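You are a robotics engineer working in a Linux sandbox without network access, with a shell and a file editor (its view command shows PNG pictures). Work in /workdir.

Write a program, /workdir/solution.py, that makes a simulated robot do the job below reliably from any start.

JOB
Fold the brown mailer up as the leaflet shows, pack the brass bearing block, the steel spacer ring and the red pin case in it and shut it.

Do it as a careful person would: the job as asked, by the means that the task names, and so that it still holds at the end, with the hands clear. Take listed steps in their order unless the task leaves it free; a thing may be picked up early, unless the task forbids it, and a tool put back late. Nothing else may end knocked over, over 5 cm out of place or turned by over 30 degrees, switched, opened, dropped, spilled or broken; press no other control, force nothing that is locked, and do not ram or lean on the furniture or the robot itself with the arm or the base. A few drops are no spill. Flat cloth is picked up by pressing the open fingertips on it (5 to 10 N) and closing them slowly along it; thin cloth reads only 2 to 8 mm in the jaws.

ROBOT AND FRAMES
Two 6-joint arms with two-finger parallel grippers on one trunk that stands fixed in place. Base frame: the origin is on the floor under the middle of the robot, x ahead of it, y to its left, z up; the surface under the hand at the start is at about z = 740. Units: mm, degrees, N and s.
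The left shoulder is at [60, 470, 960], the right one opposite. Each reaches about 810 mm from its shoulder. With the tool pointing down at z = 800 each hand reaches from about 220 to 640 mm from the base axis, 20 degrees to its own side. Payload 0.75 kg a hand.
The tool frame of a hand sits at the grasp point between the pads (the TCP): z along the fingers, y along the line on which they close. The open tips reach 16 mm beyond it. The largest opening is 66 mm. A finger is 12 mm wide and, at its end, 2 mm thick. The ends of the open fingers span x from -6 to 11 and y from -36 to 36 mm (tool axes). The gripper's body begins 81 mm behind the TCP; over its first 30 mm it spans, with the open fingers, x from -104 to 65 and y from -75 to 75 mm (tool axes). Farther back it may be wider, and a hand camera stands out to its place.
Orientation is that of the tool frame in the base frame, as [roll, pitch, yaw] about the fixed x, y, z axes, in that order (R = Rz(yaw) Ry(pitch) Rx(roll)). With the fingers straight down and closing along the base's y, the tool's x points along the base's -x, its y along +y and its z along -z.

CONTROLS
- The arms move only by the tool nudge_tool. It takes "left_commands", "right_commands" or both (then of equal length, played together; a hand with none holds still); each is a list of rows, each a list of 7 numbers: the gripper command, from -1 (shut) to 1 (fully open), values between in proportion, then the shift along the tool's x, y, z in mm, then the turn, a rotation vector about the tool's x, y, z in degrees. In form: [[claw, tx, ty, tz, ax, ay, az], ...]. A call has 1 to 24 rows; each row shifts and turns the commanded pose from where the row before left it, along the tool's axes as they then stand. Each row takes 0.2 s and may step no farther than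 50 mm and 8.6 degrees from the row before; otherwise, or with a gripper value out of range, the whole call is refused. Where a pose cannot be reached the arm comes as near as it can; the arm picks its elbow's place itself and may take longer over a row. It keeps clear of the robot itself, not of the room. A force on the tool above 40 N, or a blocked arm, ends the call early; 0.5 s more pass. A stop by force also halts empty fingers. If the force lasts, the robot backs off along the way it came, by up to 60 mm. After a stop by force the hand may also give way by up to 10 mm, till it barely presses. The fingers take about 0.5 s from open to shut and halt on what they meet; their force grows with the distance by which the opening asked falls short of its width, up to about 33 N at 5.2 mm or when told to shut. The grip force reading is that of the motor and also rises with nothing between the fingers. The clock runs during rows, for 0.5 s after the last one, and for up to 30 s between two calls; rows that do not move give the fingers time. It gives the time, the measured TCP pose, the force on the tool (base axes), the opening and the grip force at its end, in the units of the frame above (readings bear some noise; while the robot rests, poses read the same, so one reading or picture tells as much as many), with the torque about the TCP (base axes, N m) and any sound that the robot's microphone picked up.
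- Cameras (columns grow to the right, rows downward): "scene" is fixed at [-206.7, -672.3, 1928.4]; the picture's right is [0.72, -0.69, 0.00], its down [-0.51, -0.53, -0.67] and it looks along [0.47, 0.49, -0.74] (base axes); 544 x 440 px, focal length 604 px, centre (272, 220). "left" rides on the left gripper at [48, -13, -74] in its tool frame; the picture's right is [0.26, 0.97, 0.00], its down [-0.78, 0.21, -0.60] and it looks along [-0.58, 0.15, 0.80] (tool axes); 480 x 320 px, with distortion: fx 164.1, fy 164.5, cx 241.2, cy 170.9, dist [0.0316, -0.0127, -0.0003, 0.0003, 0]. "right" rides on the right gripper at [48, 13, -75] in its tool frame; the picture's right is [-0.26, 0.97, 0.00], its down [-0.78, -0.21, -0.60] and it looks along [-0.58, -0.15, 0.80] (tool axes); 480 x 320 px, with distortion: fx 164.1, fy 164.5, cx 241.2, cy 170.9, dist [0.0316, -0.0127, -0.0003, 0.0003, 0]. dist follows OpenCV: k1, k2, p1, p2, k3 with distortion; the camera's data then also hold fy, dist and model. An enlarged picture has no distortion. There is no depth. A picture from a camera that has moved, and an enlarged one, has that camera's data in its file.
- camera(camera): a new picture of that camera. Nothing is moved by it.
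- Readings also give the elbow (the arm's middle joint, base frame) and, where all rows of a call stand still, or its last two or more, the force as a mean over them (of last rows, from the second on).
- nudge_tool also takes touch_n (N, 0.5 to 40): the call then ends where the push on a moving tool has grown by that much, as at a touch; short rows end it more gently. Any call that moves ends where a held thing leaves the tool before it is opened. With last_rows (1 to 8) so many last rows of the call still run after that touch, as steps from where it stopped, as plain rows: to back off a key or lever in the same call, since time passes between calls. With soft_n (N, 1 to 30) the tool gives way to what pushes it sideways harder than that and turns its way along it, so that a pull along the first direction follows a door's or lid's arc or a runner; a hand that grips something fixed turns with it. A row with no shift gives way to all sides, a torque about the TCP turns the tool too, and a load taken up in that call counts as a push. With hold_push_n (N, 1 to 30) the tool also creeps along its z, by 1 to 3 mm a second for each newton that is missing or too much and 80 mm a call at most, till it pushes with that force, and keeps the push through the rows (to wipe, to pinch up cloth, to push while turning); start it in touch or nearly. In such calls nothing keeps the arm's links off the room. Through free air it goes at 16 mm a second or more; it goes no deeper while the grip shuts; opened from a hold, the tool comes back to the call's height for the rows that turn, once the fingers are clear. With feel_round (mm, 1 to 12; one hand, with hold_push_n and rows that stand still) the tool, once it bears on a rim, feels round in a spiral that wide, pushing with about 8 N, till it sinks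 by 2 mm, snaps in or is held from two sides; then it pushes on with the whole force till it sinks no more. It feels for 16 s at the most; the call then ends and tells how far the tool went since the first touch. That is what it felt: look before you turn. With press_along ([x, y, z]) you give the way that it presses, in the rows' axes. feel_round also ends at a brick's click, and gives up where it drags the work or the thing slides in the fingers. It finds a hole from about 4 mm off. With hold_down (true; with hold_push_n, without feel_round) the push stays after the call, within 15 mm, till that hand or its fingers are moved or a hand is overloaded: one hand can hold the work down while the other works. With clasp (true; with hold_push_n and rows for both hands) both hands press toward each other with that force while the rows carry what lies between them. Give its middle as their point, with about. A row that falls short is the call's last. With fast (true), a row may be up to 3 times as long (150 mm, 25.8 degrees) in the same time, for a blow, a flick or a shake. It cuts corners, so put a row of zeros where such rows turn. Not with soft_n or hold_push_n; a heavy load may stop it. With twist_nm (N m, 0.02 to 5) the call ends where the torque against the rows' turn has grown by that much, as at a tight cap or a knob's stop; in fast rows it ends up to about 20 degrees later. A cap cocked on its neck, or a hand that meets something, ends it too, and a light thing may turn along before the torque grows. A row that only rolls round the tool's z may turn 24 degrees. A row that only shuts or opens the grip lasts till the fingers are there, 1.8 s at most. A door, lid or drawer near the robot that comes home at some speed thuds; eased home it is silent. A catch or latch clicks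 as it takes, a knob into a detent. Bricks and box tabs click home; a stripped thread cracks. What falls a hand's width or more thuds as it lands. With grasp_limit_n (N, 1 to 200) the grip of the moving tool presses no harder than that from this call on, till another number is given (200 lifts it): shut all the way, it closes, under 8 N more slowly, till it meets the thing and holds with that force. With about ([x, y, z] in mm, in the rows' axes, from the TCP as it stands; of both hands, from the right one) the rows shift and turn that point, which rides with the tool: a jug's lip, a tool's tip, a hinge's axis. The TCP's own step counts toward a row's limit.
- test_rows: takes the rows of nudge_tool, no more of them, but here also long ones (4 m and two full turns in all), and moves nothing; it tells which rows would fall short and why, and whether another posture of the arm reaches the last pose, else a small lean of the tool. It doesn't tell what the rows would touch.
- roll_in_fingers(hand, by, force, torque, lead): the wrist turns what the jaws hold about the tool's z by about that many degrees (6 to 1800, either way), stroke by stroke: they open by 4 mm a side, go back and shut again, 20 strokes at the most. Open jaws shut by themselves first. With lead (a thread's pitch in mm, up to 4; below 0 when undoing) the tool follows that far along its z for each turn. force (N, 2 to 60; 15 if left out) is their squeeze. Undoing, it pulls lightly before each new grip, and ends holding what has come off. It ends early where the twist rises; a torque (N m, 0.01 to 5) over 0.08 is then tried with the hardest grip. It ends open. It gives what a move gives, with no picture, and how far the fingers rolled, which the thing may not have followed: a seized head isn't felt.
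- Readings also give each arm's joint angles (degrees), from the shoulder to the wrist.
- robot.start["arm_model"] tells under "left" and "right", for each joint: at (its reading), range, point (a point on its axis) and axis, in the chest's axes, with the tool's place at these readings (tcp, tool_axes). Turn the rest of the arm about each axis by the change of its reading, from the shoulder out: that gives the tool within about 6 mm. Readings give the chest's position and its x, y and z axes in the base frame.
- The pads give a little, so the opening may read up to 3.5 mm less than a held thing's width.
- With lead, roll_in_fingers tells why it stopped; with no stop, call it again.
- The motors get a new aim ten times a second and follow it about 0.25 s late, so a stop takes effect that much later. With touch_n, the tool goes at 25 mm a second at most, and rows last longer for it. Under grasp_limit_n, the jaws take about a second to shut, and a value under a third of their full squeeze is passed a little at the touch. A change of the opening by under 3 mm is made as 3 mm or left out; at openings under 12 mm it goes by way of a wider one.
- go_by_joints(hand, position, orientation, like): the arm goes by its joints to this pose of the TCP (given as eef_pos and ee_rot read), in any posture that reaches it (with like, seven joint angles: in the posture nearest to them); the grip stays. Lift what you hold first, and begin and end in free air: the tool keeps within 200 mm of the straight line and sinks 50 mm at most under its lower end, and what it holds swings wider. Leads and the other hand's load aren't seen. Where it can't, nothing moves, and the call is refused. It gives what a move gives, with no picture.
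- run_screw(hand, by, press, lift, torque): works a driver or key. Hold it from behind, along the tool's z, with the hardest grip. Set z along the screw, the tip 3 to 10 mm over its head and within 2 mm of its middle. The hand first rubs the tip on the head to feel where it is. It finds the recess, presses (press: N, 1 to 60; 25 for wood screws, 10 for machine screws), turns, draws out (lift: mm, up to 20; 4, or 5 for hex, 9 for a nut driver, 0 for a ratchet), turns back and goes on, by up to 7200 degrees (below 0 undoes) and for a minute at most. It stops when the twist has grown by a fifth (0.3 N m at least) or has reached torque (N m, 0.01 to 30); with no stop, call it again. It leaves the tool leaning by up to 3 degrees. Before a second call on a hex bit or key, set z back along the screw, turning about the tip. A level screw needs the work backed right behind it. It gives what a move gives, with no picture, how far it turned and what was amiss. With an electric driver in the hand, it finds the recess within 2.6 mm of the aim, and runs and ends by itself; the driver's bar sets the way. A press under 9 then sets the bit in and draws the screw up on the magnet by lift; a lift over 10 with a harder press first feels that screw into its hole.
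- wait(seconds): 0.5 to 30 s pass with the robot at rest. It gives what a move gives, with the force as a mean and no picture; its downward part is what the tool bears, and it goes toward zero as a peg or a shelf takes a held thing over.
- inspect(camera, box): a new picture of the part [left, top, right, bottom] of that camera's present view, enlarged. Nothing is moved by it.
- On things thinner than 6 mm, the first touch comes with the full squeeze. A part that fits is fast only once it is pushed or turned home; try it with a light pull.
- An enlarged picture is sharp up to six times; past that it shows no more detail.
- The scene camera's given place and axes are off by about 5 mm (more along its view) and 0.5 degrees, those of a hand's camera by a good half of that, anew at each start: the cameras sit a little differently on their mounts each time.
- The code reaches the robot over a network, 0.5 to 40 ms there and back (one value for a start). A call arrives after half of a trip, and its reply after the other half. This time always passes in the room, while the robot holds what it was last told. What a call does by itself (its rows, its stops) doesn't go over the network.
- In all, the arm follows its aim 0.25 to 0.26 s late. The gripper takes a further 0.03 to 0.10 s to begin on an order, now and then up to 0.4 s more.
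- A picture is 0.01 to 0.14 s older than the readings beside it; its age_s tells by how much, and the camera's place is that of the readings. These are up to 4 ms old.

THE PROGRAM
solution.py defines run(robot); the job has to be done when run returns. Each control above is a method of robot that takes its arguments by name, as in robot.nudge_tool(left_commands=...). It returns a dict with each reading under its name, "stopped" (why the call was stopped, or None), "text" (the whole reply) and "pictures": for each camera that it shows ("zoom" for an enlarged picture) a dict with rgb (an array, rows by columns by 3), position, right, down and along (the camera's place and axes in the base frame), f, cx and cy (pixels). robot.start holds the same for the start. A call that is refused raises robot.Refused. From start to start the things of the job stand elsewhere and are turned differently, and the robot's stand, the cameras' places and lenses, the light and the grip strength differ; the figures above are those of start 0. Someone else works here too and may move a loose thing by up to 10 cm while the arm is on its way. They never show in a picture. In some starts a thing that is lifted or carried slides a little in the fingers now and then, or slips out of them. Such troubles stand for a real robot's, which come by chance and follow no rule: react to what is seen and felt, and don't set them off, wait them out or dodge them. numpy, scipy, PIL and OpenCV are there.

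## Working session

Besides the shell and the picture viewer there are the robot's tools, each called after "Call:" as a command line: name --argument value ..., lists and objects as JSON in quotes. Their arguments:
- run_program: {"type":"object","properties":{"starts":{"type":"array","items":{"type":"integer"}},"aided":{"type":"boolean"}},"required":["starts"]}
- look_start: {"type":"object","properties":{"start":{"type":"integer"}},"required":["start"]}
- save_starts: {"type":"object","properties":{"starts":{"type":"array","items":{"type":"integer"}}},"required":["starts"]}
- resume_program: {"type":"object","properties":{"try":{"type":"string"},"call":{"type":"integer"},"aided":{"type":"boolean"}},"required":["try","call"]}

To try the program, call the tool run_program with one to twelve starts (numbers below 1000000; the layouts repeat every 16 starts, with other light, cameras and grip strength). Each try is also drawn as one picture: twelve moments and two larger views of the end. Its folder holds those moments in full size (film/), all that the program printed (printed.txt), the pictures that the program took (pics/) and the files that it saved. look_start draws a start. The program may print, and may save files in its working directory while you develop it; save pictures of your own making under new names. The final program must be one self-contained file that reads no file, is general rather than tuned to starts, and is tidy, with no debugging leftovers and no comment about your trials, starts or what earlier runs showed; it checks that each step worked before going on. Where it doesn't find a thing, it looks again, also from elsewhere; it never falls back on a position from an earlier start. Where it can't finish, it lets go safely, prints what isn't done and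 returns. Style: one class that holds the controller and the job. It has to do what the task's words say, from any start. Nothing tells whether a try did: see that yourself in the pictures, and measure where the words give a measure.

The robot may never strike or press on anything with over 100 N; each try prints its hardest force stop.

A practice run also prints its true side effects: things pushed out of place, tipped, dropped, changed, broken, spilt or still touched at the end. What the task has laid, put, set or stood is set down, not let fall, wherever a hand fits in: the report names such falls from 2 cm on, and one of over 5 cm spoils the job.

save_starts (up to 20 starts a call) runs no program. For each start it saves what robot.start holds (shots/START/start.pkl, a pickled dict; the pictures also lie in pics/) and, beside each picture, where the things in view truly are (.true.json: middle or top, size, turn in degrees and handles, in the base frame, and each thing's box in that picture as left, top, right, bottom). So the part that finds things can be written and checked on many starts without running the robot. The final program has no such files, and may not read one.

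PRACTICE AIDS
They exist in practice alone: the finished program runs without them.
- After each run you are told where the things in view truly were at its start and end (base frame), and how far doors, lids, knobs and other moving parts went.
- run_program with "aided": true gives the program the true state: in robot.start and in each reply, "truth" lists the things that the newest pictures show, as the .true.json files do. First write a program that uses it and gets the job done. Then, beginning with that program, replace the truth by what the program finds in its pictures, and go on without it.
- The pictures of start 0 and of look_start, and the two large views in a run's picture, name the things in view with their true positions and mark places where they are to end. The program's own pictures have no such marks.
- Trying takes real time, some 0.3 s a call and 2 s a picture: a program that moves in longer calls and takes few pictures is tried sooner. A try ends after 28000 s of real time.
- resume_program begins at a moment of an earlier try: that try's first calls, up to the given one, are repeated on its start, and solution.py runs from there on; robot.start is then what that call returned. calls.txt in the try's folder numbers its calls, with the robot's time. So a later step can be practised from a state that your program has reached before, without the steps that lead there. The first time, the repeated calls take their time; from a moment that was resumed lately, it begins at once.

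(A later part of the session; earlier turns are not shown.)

```bash
cd /workdir; cat runs/042*/printed.txt | cut -c1-600
```

```text
time: 515.8 |  [431.5, 98.4, 794.2] [179.3, 21.1, 179.8] [0.0, 0.0, 17.3]
every row is in reach None None None
every row is in reach None None None
every row is in reach None None None
every row is in reach None None None
time: 516.6 |  [431.5, 98.4, 794.2] [179.3, 21.1, 179.8] [-0.3, -0.7, 17.5]
time: 517.4 |  [431.5, 98.4, 794.2] [179.3, 21.1, 179.8] [-0.4, 0.0, 17.6]
time: 518.7 |  [431.5, 98.6, 794.4] [179.2, 21.2, 179.8] [0.3, 0.7, -0.2]
time: 519.6 |  [422.2, 110.4, 775.4] [179.3, 21.3, -180.0] [3.8, -2.7, -0.7]
time: 520.4 |  [411.7, 111.9, 795.6] [178.9, 21.1, -179.9] [6.6, -7.2, -5.0]
```

```bash
cd /workdir; wc -l src/*.py; ls runs | tail -5
```

```text
  160 src/a_head.py
  189 src/b_arm.py
  229 src/c_see.py
  319 src/d_job.py
   80 src/wrap.py
  977 total
038_start0
039_start0
040_start0
041_start0
042_start0
```

```bash
cd /workdir; cat src/a_head.py src/b_arm.py
```

```text
"""Fold a roll-end mailer, pack three parts in it and shut it, with two soft arms."""
import re

import cv2
import numpy as np
from scipy.ndimage import map_coordinates
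from scipy.optimize import least_squares
from scipy.spatial.transform import Rotation

TABLE = 740.0
CARD = 2.9
HANDS = ("left", "right")
SIDE = {"left": 1, "right": -1}
OTHER = {"left": "right", "right": "left"}
X, Y, Z = np.eye(3)

# Arm. Poses are those of the middle of the shut fingertips, which lies at TIP in the tool frame.
TIP = np.array([2.5, 0.0, 16.0])
JOINTS = [0, 1, 3, 4, 5, 6]
STIFFNESS = np.array([60, 200, 220, 30, 50, 10])  # N m per radian
SAG = np.array([0, 0.16, 0.21, 0.58, 0.41, 0.3]) / 100  # degrees per mm of the hand's lever
ELBOW_SAG = 0.19 / 100
FRICTION = np.array([0.29, 0.37, 0.25, 0.25, 0.2, 0.38])  # degrees
LOAD_FRICTION = np.array([0, 0.37, 0.51, 0.17, 0, 0])  # share of the sag
# Outline (x, |y|) of the open fingertips for the finger far from and near to the hand's camera.
FINGER_ENDS = ([(-9.0, 37.7), (-2.7, 33.3), (7.6, 33.3), (5.7, 41.5)],
               [(-9.0, 35.5), (-2.5, 33.2), (7.8, 33.7), (5.0, 41.5)])


def make_panels():
    """The blank in the mailer's frame (x to the lid, y to the left): parent, hinge point, axis, outline."""
    def strip(x0, x1, y0, y1):
        return [(x0, y0), (x1, y0), (x1, y1), (x0, y1)]

    ear = [(69.5, 105), (69.5, 164), (73, 167.3), (122, 167.3), (135, 142), (137, 105)]
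    wing = [(142, 97.3), (144, 112), (152, 127), (168, 144), (196, 161), (240, 161), (262, 97.3)]
    tuck = [(268.8, 92.5), (318, 92.5), (331, 87), (336, 74)]
    panels = {"floor": (None, None, None, strip(-66.5, 66.5, -108.3, 108.3)),
              "front": ("floor", -66.5 * X, Y, strip(-139.8, -66.5, -105.5, 105.5)),
              "back": ("floor", 66.5 * X, -Y, strip(66.5, 139.8, -105.5, 105.5)),
              "lid": ("back", 139.8 * X, -Y, strip(139.8, 268.8, -97.5, 97.5)),
              "tuck": ("lid", 268.8 * X, -Y, tuck + [(x, -y) for x, y in tuck[::-1]])}
    for hand, s in SIDE.items():
        for name, parent, hinge, outline in (
                ("front ear", "front", 104.8, [(-x, y) for x, y in ear]),
                ("back ear", "back", 104.8, ear),
                ("wing", "lid", 97.3, wing),
                ("outer", "floor", 108.3, strip(-68, 68, 108.3, 181.3)),
                ("top", hand + " outer", 181.3, strip(-64, 64, 181.3, 188.1)),
                ("inner", hand + " top", 188.1, [(-64, 188.1), (64, 188.1), (61, 260), (-61, 260)])):
            panels[f"{hand} {name}"] = (parent, s * hinge * Y, s * X, [(x, s * y) for x, y in outline])
    return panels


PANELS = make_panels()
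HINGES = list(PANELS)[1:]


def sin(degrees):
    return np.sin(np.radians(degrees))


def cos(degrees):
    return np.cos(np.radians(degrees))


def unit(v):
    return np.asarray(v, float) / np.linalg.norm(v, axis=-1, keepdims=True)


def way(azimuth, elevation, side=1):
    """A direction, with the azimuth counted from x toward one side."""
    return np.array([cos(elevation) * cos(azimuth), side * cos(elevation) * sin(azimuth), sin(elevation)])


def frame(rotation=np.eye(3), origin=(0, 0, 0)):
    pose = np.eye(4)
    pose[:3, :3], pose[:3, 3] = rotation, origin
    return pose


def rotation(vector):
    """Matrix of a rotation vector in degrees."""
    return cv2.Rodrigues(np.radians(np.asarray(vector, float)))[0]


def rotation_vector(matrix):
    return Rotation.from_matrix(matrix[:3, :3]).as_rotvec(degrees=True)


def turn(axis, degrees, point=np.zeros(3)):
    """The motion that turns about an axis through a point."""
    matrix = rotation(np.multiply(axis, degrees))
    return frame(matrix, point - matrix @ point)


def nudge(six):
    return frame(rotation(six[3:]), six[:3])


def carry(pose, points):
    return np.asarray(points, float) @ pose[:3, :3].T + pose[:3, 3]


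def blend(a, b, share):
    return frame(a[:3, :3] @ rotation(share * rotation_vector(a[:3, :3].T @ b[:3, :3])),
                 a[:3, 3] + share * (b[:3, 3] - a[:3, 3]))


def folded(panel, *angles):
    """The motion that a panel of the flat blank undergoes when the hinges up to it are bent by these angles."""
    if not angles:
        return np.eye(4)
    parent, point, axis, _ = PANELS[panel]
    return folded(parent, *angles[:-1]) @ turn(axis, angles[-1], point + CARD / 2 * Z)


def along_outline(corners, spacing, closed=True):
    """Points spread along a polygon in the plane z = 0, and its direction at each."""
    corners = np.c_[np.array(corners, float), np.zeros(len(corners))]
    points, ways = [], []
    for a, b in list(zip(corners, np.roll(corners, -1, 0)))[:None if closed else -1]:
        count = max(1, round(np.linalg.norm(b - a) / spacing))
        points += [a + (b - a) * k / count for k in range(count)]
        ways += [unit(b - a)] * count
    return np.array(points), np.array(ways)


class Trouble(Exception):
    """A step did not work."""


class Packer:
    def __init__(self, robot):
        self.robot = robot
        self.now = robot.start
        chest = frame(np.array(self.now["chest axes"]).T, self.now["chest position"])
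        self.arm = {}
        for hand in HANDS:
            model = self.now["arm_model"][hand]
            tool = frame(Rotation.from_matrix(np.array(model["tool_axes"]).T).as_matrix(), model["tcp"])
            self.arm[hand] = {"zero": np.array(model["at"])[JOINTS], "range": np.array(model["range"])[JOINTS],
                              "points": carry(chest, np.array(model["point"])[JOINTS]), "tool": chest @ tool,
                              "axes": unit(np.array(model["axis"])[JOINTS]) @ chest[:3, :3].T}
        self.offset = {hand: np.zeros(6) for hand in HANDS}  # true less read joint angles
        self.tip = {hand: TIP.copy() for hand in HANDS}
        self.mount = {camera: np.zeros(6) for camera in HANDS + ("scene",)}  # errors of the cameras' places
        self.overview = robot.start["pictures"]["scene"]
        self.clicks = 0
        self.cast = {}  # the table's hue in each camera
        self.grip = {hand: self.now[hand + "_grip_width"] for hand in HANDS}
        self.goal, self.aim, self.sent, self.play, self.trim, self.push, self.strain = ({} for _ in range(7))
        for hand in HANDS:
            self.accept(hand)
        self.shape = dict.fromkeys(["x", "y", "yaw"] + HINGES, 0.0)
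        rims = [along_outline(panel[3], 6) for panel in PANELS.values()]
        self.rim = np.vstack([points for points, _ in rims])
        self.rim_way = np.vstack([ways for _, ways in rims])
        self.rim_panel = np.concatenate([np.full(len(points), k) for k, (points, _) in enumerate(rims)])

    # ------------------------------------------------------------------ arms

    def chain(self, hand, angles):
        """The tool's frame and the joints' axes and points at these joint angles."""
        arm, pose, axes, points = self.arm[hand], np.eye(4), [], []
        for axis, point, angle in zip(arm["axes"], arm["points"], angles - arm["zero"]):
            axes.append(pose[:3, :3] @ axis)
            points.append(carry(pose, point))
            pose = pose @ turn(axis, angle, point)
        return pose @ arm["tool"], np.array(axes), np.array(points)

    def solve(self, hand, pose, angles):
        """True joint angles near the given ones that put the fingertips at a pose, and the miss in mm."""
        for _ in range(40):
            tool, axes, points = self.chain(hand, angles)
            tip = carry(tool, self.tip[hand])
            miss = np.r_[pose[:3, 3] - tip, 3 * rotation_vector(pose[:3, :3] @ tool[:3, :3].T)]
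            if np.linalg.norm(miss) < 0.05:
                break
            slopes = np.r_[np.radians(np.cross(axes, tip - points)).T, 3 * axes.T]
            step = np.linalg.solve(slopes.T @ slopes + 0.01 * np.eye(6), slopes.T @ miss)
            angles = np.clip(angles + step * min(1, 15 / np.abs(step).max()), *self.arm[hand]["range"].T)
        return angles, np.linalg.norm(miss)

    def read_angles(self, hand):
        return np.array(self.now[hand + "_joint angles"])[JOINTS]

    def where(self, hand):
        """The fingertips' measured pose."""
        return self.chain(hand, self.read_angles(hand) + self.offset[hand])[0] @ frame(origin=self.tip[hand])

    def accept(self, hand):
        """Take the pose where the hand has come to rest as its command."""
        self.goal[hand] = self.read_angles(hand) + self.offset[hand]
        self.aim[hand] = self.where(hand)
        self.sent[hand] = self.chain(hand, self.read_angles(hand))[0]
        self.play[hand], self.trim[hand], self.strain[hand] = np.zeros((3, 6))
        self.push[hand] = np.zeros(3)

    def command(self, hand, angles, push=np.zeros(3)):
        """Joint angles to ask for, so that the soft arm reaches these and exerts a force there."""
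        tool, axes, points = self.chain(hand, angles)
        strain = np.degrees(np.cross(axes, carry(tool, self.tip[hand]) - points) @ push / 1000 / STIFFNESS)
        step = angles + strain - self.goal[hand] - self.strain[hand]
        self.goal[hand], self.strain[hand], self.push[hand] = angles, strain, push
        self.play[hand] = np.clip(self.play[hand] + step / 0.25, -1, 1)
        self.trim[hand] *= np.exp(-np.abs(step) / 12)
        sag = SAG * (axes * np.cross(Z, carry(tool, -110 * Z) - points)).sum(1)
        sag[1] += ELBOW_SAG * axes[1] @ np.cross(Z, points[2] - points[1])
        drag = (FRICTION + LOAD_FRICTION * np.abs(sag)) * self.play[hand]
        return angles + strain - self.offset[hand] - sag + drag + self.trim[hand]

    def call(self, control, **arguments):
        reply = getattr(self.robot, control)(**arguments)
        if "left_eef_pos" in reply:
            self.now = reply
        self.clicks += str(reply.get("heard")).count("click")
        return reply

    def posture(self, hand, pose):
        """The joint angles with the least twisted wrist that give a pose."""
        heading = np.degrees(np.arctan2(abs(pose[1, 3] - self.arm[hand]["points"][0, 1]), pose[0, 3]))
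        found = [self.solve(hand, pose, np.array([heading, 20, 100, twist, 55, roll]))
                 for twist in (0, 70) for roll in (-110, 0, 110)]
        found = [angles for angles, miss in found if miss < 1]
        if not found:
            raise Trouble(f"the {hand} arm does not reach {pose[:3, 3].round()}")
        return min(found, key=lambda q: abs(q[3]) + 0.3 * abs(q[5]) + 500 * (q[4] < 0))

    def travel(self, poses, grips=None, **options):
        """Go straight through free air, turning the hands the way round that their joints allow."""
        paths = {}
        for hand, pose in poses.items():
            start, end = self.goal[hand], self.posture(hand, pose)
            paths[hand] = [frame(self.chain(hand, start + share * (end - start))[0][:3, :3], blend(self.aim[hand], pose, share)[:3, 3])
                           for share in (1 / 3, 2 / 3)] + [pose]
        self.move(paths, grips, mm=42, degrees=7.8, **options)

    def swing(self, hand, pose):
        """Go through free air by the joints."""
        angles = self.posture(hand, pose)
        asked = self.command(hand, angles)
        self.aim[hand], self.sent[hand] = pose, self.chain(hand, asked)[0]
        reply = self.call("go_by_joints", hand=hand, position=self.sent[hand][:3, 3].tolist(),
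                          orientation=Rotation.from_matrix(self.sent[hand][:3, :3]).as_euler("xyz", True).tolist(),
                          like=np.insert(asked, 2, 0).tolist())
        if reply["stopped"]:
            self.accept(hand)
            raise Trouble(f"the {hand} arm was stopped: {reply['stopped']}")

    def move(self, paths, grips=None, pushes=None, mm=32, degrees=6.5, rest=0, **options):
        """Lead the fingertips straight through poses, given by hand, at so many mm and degrees a row.

        grips gives the opening in mm (one, or one for each pose), pushes the force at each pose
        (mailer's axes, else none), and rest a number of still rows at the end.
        """
        grips = grips or {}
        self.grip.update({hand: grip for hand, grip in grips.items() if np.isscalar(grip)})
        paths = {hand: np.reshape(path, (-1, 4, 4)) for hand, path in ({hand: self.aim[hand] for hand in grips} | paths).items()}
        legs = max(map(len, paths.values()))
        loads = {hand: np.c_[np.broadcast_to((pushes or {}).get(hand, 0), (legs, 3)) @ self.box[:3, :3].T,
                             np.broadcast_to(grips.get(hand, self.grip[hand]), legs)] for hand in paths}
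        steps = [{hand: (self.aim[hand], np.r_[self.push[hand], self.grip[hand]]) for hand in paths}]
        for leg in range(legs):
            ends = {hand: (*steps[-1][hand], path[min(leg, len(path) - 1)], loads[hand][leg]) for hand, path in paths.items()}
            count = 1 + int(max(max(np.linalg.norm((b - a)[:3, 3]) / mm, np.linalg.norm((g - f)[:3]) / 4,
                                    np.linalg.norm(rotation_vector(a[:3, :3].T @ b[:3, :3])) / degrees)
                                for a, f, b, g in ends.values()) - 1e-6)
            steps += [{hand: (blend(a, b, share), f + share * (g - f)) for hand, (a, f, b, g) in ends.items()}
                      for share in np.linspace(0, 1, count + 1)[1:]]
        steps, stumbles = steps[1:] + steps[-1:] * rest, 0
        while steps:
            rows, owners = {hand: [] for hand in paths}, []
            for k, step in enumerate(steps):
                if len(owners) > 21:
                    break
                for hand, part in self.rows_for(step).items():
                    rows[hand] += part
                owners += [k] * len(part)
            for first in range(0, len(owners), 24):
                reply = self.call("nudge_tool", **{h + "_commands": rows[h][first:first + 24] for h in rows}, **options)
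                stop = reply["stopped"] or next((reply[key] for key in reply if "out of reach" in key), None)
                if stop:
                    break
            if stop:
                for hand in rows:
                    self.accept(hand)
                row, stumbles = re.search(r"row (\d+)", stop), stumbles + 1
                if stumbles > 2 or not row or not re.search("held thing|take that pose", stop):
                    raise Trouble(f"a move was stopped: {stop}")
            steps = steps[owners[first + int(row[1]) - 1] if stop else owners[-1] + 1:]

    def rows_for(self, step):
        """The rows that bring each hand to a pose, with a force and an opening."""
        targets, rows = {}, {hand: [] for hand in step}
        for hand, (self.aim[hand], (*push, self.grip[hand])) in step.items():
            angles, miss = self.solve(hand, self.aim[hand], self.goal[hand])
            self.note_miss(hand, miss)
            targets[hand] = self.chain(hand, self.command(hand, angles, np.array(push)))[0]
        shifts = [np.linalg.inv(self.sent[hand]) @ targets[hand] for hand in step]
        parts = 1 + int(max(max(np.linalg.norm(s[:3, 3]) / 49, np.linalg.norm(rotation_vector(s)) / 8.5) for s in shifts))
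        for hand, target in targets.items():
            for part in range(parts, 0, -1):
                pose = blend(self.sent[hand], target, 1 / part)
                shift = np.linalg.inv(self.sent[hand]) @ pose
                self.sent[hand] = pose
                claw = float(np.clip(self.grip[hand] / 33 - 1, -1, 1))
                rows[hand].append([claw, *shift[:3, 3].tolist(), *rotation_vector(shift).tolist()])
        return rows

    def note_miss(self, hand, miss):
        pass

    def settle(self, *hands, within=1.0):
        """In free air, work off what the hands still lag behind their aims."""
        for _ in range(3):
            late = [h for h in hands if np.linalg.norm((self.where(h) - self.aim[h])[:3, 3]) > within]
            if not late:
                return
            for hand in late:
                lag = self.goal[hand] - self.offset[hand] - self.read_angles(hand)
                lag[np.abs(lag) < 0.07] = 0
                self.trim[hand] += np.where(lag * self.play[hand] > 0, np.clip(lag, -1.5, 1.5), 0.4 * lag)
                self.play[hand] = np.where(lag != 0, np.sign(lag), self.play[hand])
            self.move({hand: self.aim[hand] for hand in late})

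    def shifted(self, hand, way):
        """The hand's aim, shifted along the mailer's axes."""
        return frame(origin=self.box[:3, :3] @ np.asarray(way, float)) @ self.aim[hand]

    def pose(self, hand, point, azimuth, elevation, roll, within=None):
        """A fingertip pose in the mailer's frame (or within another), with y counted toward the hand's own side.

        Azimuth and elevation point from the fingertips to the wrist. At roll 0 the hand's camera is
        underneath, at 90 it is on the side toward which the azimuth grows.
        """
        s = SIDE[hand]
        z = -way(azimuth, elevation, s)
        x = cos(roll) * way(azimuth, elevation - 90, s) + sin(roll) * way(azimuth + 90, 0, s)
        return (self.box if within is None else within) @ frame(np.c_[x, np.cross(z, x), z], np.multiply(point, (1, s, 1)))

    @property
    def box(self):
        return self.base_of(self.shape)

    @staticmethod
    def base_of(shape):
        return frame(rotation(shape["yaw"] * Z), (shape["x"], shape["y"], TABLE))
```

```bash
cd /workdir; cat src/c_see.py
```

```text
    # ---------------------------------------------------------------- vision

    def view(self, camera, zoom_on=None, half=300):
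        """Take a picture, free of distortion; of the scene, enlarged round a point if one is given."""
        if zoom_on is None:
            shot = self.call("camera", camera=camera)["pictures"][camera]
        else:
            whole = self.overview
            ray = np.asarray(zoom_on) - whole["position"]
            scale = whole["f"] / (ray @ whole["along"])
            middle = np.array([whole["cx"] + scale * ray @ whole["right"], whole["cy"] + scale * ray @ whole["down"]])
            size = np.array(whole["rgb"].shape[1::-1], float)
            span = size / 2 * min(1, 2 * half * scale / size[1])
            middle = np.clip(middle, span, size - span)
            shot = self.call("inspect", camera=camera, box=[*(middle - span), *(middle + span)])["pictures"]["zoom"]
        return self.develop(camera, shot)

    def develop(self, camera, shot):
        """Work out a picture's warmth (0 on the table, 1 on the card) and which pixels show which."""
        lens = np.array([[shot["f"], 0, shot["cx"] - 0.5], [0, shot.get("fy") or shot["f"], shot["cy"] - 0.5], [0, 0, 1]])
        rgb = np.asarray(shot["rgb"], np.uint8)
        if shot.get("dist") is not None:
            rgb = cv2.undistort(rgb, lens, np.array(shot["dist"], float))
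        light = np.log(cv2.GaussianBlur(rgb.astype(np.float32), (0, 0), 0.7) + 6)
        hue, lit = light[..., 0] - light[..., 2], light.max(2) > np.log(40)
        bluish = hue[lit & (hue < self.cast.get(camera, -0.3) + 0.17)]
        if bluish.size > 0.05 * hue.size or camera not in self.cast:
            self.cast[camera] = float(np.median(bluish)) if bluish.size else -0.35
        warmth = (hue - self.cast[camera]) / 0.8
        card = lit & (warmth > 0.77) & (warmth < 1.45)
        table = lit & (warmth < 0.22)
        return {"camera": camera, "lens": lens, "light": light, "warmth": warmth, "card": card, "table": table,
                "vote": card.astype(np.float32) - table,
                "given": frame(np.array([shot["right"], shot["down"], shot["along"]]).T, shot["position"]),
                "angles": self.read_angles(camera) if camera in HANDS else None}

    def eye(self, view, offset=None, mount=None):
        """The true place of a picture's camera."""
        camera = view["camera"]
        pose = view["given"] @ nudge(self.mount[camera] if mount is None else mount)
        if camera in HANDS:
            true = view["angles"] + (self.offset[camera] if offset is None else offset)
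            pose = self.chain(camera, true)[0] @ np.linalg.inv(self.chain(camera, view["angles"])[0]) @ pose
        return pose

    @staticmethod
    def project(view, eye, points):
        """Pixels and depths of points."""
        local = (points - eye[:3, 3]) @ eye[:3, :3] @ view["lens"].T
        return local[..., :2] / np.maximum(local[..., 2:], 1), local[..., 2]

    def panel_frames(self, shape):
        frames = {"floor": self.base_of(shape) @ frame(origin=CARD / 2 * Z)}
        for name in HINGES:
            parent, point, axis, _ = PANELS[name]
            frames[name] = frames[parent] @ turn(axis, shape[name], point)
        return frames

    def edges(self, shape):
        """The rims of both faces of all panels, and the rims' directions, in the base frame."""
        frames = np.array(list(self.panel_frames(shape).values()))[self.rim_panel, :3]
        middle = np.einsum("nij,nj->ni", frames[..., :3], self.rim) + frames[..., 3]
        face = frames[..., 2] * (CARD / 2 - 0.2)
        return np.stack([middle + face, middle - face]), np.einsum("nij,nj->ni", frames[..., :3], self.rim_way)

    def silhouette(self, view, eye, rims):
        pixels, depth = self.project(view, eye, rims)
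        mask = np.zeros(view["vote"].shape, np.uint8)
        pixels = np.round(pixels * 8).astype(np.int32)
        for k in range(len(PANELS)):
            seen = pixels[(depth > 20) & (self.rim_panel == k)]
            if len(seen) > 2:
                cv2.fillConvexPoly(mask, cv2.convexHull(seen), 1, cv2.LINE_8, 3)
        return mask

    def overlap(self, views, eyes, shape):
        """How well the mailer's silhouettes cover the card's colour and spare the table's."""
        rims = self.edges(shape)[0]
        return sum(float(view["vote"].ravel() @ self.silhouette(view, eye, rims).ravel()) for view, eye in zip(views, eyes))

    @staticmethod
    def climb(score, x, steps, rounds=4):
        """Raise a score by steps along each coordinate, halving them from round to round."""
        x, best = np.array(x, float), score(x)
        for level in range(rounds):
            for _ in range(8):
                before = best
                for k in np.flatnonzero(steps):
                    for sign in (1, -1):
                        trial = x.copy()
                        trial[k] += sign * steps[k] / 2 ** level
                        value = score(trial)
                        if value > best:
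                            x, best = trial, value
                            break
                if best == before:
                    break
        return x

    @staticmethod
    def find_steps(image, pixels, normals, width, inner, outer):
        """Where the image falls, from over inner to under outer, along normals near the pixels."""
        taps = np.arange(-width - 3, width + 3.01, 0.5)
        spots = pixels[:, None] + normals[:, None] * taps[:, None]
        values = map_coordinates(image, [spots[..., 1], spots[..., 0]], order=1, cval=np.nan)
        fall = np.nan_to_num(values[:, 4:-8] - values[:, 8:-4])
        fall *= (values[:, :-12] > inner) & (values[:, 12:] < outer)
        peak, rows = np.clip(fall.argmax(1), 1, fall.shape[1] - 2), np.arange(len(pixels))
        a, b, c = fall[rows, peak - 1], fall[rows, peak], fall[rows, peak + 1]
        shift = taps[6 + peak] + np.clip(0.25 * (a - c) / np.minimum(a - 2 * b + c, -1e-6), -0.3, 0.3) * (a * c > 0)
        return (b > 0.2) & (b >= np.maximum(a, c)), pixels + normals * shift[:, None]

    def match(self, view, eye, shape, width):
        """Pair points of the mailer's silhouette with the card's edges in a picture."""
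        rims, ways = self.edges(shape)
        mask = self.silhouette(view, eye, rims)
        pixels, depth = self.project(view, eye, rims)
        tangent = self.project(view, eye, rims[0] + ways)[0] - pixels[0]
        normals = unit(tangent[:, ::-1] * (1, -1) + 1e-9)
        inside = [map_coordinates(mask, (pixels.mean(0) + reach * normals).T[::-1], order=0, cval=2)
                  for sign in (1, -1) for reach in [sign * (2 + np.abs(((pixels[0] - pixels[1]) * normals).sum(1, keepdims=True)) / 2)]]
        index = np.flatnonzero((inside[0] + inside[1] == 1) & (depth.min(0) > 30))
        normals = normals[index] * np.where(inside[0][index], -1, 1)[:, None]
        face = (((pixels[1] - pixels[0])[index] * normals).sum(1) > 0).astype(int)
        found, spots = self.find_steps(view["warmth"], pixels[face, index], normals, width, 0.72, 0.3)
        return face[found], index[found], spots[found], normals[found]

    def refine(self, views, build, x, mean, spread, widths):
        """Fit the numbers x, from which build makes the cameras' places and the mailer's shape, to the edges.

        Gives the numbers, their standard deviations and the count of edge points that fit.
        """
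        for width in widths:
            eyes, shape = build(x)
            pairs = [self.match(view, eye, shape, width) for view, eye in zip(views, eyes)]

            def misses(x):
                eyes, shape = build(x)
                rims = self.edges(shape)[0]
                return np.concatenate([((self.project(view, eye, rims[face, index])[0] - spots) * normals).sum(1)
                                       for view, eye, (face, index, spots, normals) in zip(views, eyes, pairs)])

            for _ in range(3):
                miss = misses(x)
                slopes = np.array([misses(x + step) - miss for step in np.eye(len(x)) * 0.02]).T / 0.02
                weight = 0.5 / (1 + (miss / (width / 3.5)) ** 2) ** 2
                normal = slopes.T * weight @ slopes + np.diag(spread ** -2.0)
                x = x - np.linalg.solve(normal, slopes.T @ (weight * miss) + (x - mean) / spread ** 2)
        return x, np.sqrt(np.diag(np.linalg.inv(normal))), int((np.abs(miss) < 1).sum())

    def search_blank(self, view):
        """Where the flat blank lies in a picture of the whole table."""
        cell, reach = 4, 360
        grid = np.stack(np.meshgrid(np.arange(-300, 1200, cell), np.arange(-900, 900, cell), indexing="ij"), -1)
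        pixels = self.project(view, self.eye(view), np.dstack([grid, np.full(grid.shape[:2], TABLE)]))[0]
        plan = cv2.remap(view["vote"], pixels.astype(np.float32), None, cv2.INTER_LINEAR)
        best = (0, None)
        for yaw in range(-180, 180, 4):
            stencil = np.zeros((2 * reach // cell,) * 2, np.uint8)
            for *_, outline in PANELS.values():
                corners = (np.array(outline) @ rotation(yaw * Z)[:2, :2].T + reach) / cell
                cv2.fillConvexPoly(stencil, np.round(corners[:, ::-1] * 8).astype(np.int32), 1, cv2.LINE_8, 3)
            _, score, _, (j, i) = cv2.minMaxLoc(cv2.matchTemplate(plan, stencil.astype(np.float32), cv2.TM_CCORR))
            if score > max(best[0], 0.4 * stencil.sum()):
                best = (score, dict(zip(("x", "y", "yaw"), [*(grid[i, j] + float(reach)), float(yaw)])))
        return best[1]

    def fit_mailer(self, views, **spreads):
        """Update the mailer's place and the named hinges from pictures; gives their standard deviations."""
        spreads = {"x": 12, "y": 12, "yaw": 4} | spreads
        names, eyes = list(spreads), [self.eye(view) for view in views]
        mean, spread = np.array([self.shape[name] for name in names], float), np.array(list(spreads.values()), float)

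        def build(x):
            return eyes, self.shape | dict(zip(names, x))

        x = self.climb(lambda x: self.overlap(views, *build(x)) - 8 * (((x - mean) / spread) ** 2).sum(),
                       mean, np.where(spread > 3, spread, 0), 3)
        x, doubt, count = self.refine(views, build, x, mean, spread, (7, 4, 2.5))
        if count < 40:
            raise Trouble("the mailer is not to be seen")
        self.shape.update(zip(names, x.tolist()))
        return dict(zip(names, doubt))

    def calibrate(self, views):
        """Find the joints' offsets and the cameras' errors from pictures of the flat blank."""
        def build(x, views=views):
            offset, mount = dict(zip(HANDS, x[3:15].reshape(2, 6))), dict(zip(self.mount, x[15:].reshape(3, 6)))
            return ([self.eye(view, offset.get(view["camera"]), mount[view["camera"]]) for view in views],
                    self.shape | dict(zip(("x", "y", "yaw"), x)))

        spread = np.array([50, 50, 10] + [1, 0.5, 0.5, 2.5, 2, 4] * 2 + [4, 4, 4, 0.4, 0.4, 0.4] * 2 + [5, 5, 9, 0.5, 0.5, 0.5])
        mean = np.r_[self.shape["x"], self.shape["y"], self.shape["yaw"], np.zeros(30)]
        x = mean
        for k, hand in enumerate(HANDS):
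            own, steps = [view for view in views if view["camera"] == hand], np.zeros(33)
            steps[3 + 6 * k:9 + 6 * k], steps[15 + 6 * k:18 + 6 * k] = (1, 0, 0.5, 3, 2, 4), 5
            x = self.climb(lambda x: self.overlap(own, *build(x, own)) - 50 * (((x - mean) / spread) ** 2).sum(), x, steps, 2)
        x, _, count = self.refine(views, build, x, mean, spread, (14, 9, 5, 3, 2))
        if count < 60 * len(views):
            raise Trouble("the blank's outline does not fit the pictures")
        self.offset, self.mount = dict(zip(HANDS, x[3:15].reshape(2, 6))), dict(zip(self.mount, x[15:].reshape(3, 6)))
        self.shape.update(zip(("x", "y", "yaw"), x.tolist()))
        for hand in HANDS:
            self.tip[hand] = TIP + self.find_fingertips([view for view in views if view["camera"] == hand])
            self.goal[hand] = self.read_angles(hand) + self.offset[hand]
            self.aim[hand] = self.where(hand)

    def find_fingertips(self, views):
        """How far the open fingertips lie off their nominal place, as their hand's camera sees them."""
        view, hand = views[0], views[0]["camera"]
        dark = -np.max([view["light"].max(2) for view in views], 0)
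        eye = np.linalg.inv(self.chain(hand, view["angles"] + self.offset[hand])[0]) @ self.eye(view)
        points, outward = [], []
        for sign, outline in zip((SIDE[hand], -SIDE[hand]), FINGER_ENDS):
            rim, ways = along_outline(outline, 1, closed=False)
            points.append(rim * (1, sign, 1) + TIP[2] * Z)
            outward.append(np.cross(ways, Z) * (1, sign, 1))
        points, outward, shift = np.vstack(points), np.vstack(outward), self.mount[hand][:3] @ eye[:3, :3].T / 2
        for width in (12, 7, 4, 2):
            pixels = self.project(view, eye, points + shift)[0]
            tangent = self.project(view, eye, points + shift + np.cross(Z, outward))[0] - pixels
            normals = unit(tangent[:, ::-1] * (1, -1))
            normals *= np.sign((normals * (self.project(view, eye, points + shift + outward)[0] - pixels)).sum(1))[:, None]
            found, spots = self.find_steps(dark, pixels, normals, width, -np.log(60), -np.log(60))
            shift = least_squares(lambda s: np.r_[((self.project(view, eye, points + s)[0] - spots) * normals).sum(1)[found], s / 2],
                                  shift, loss="soft_l1", f_scale=0.5).x
        return shift
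```

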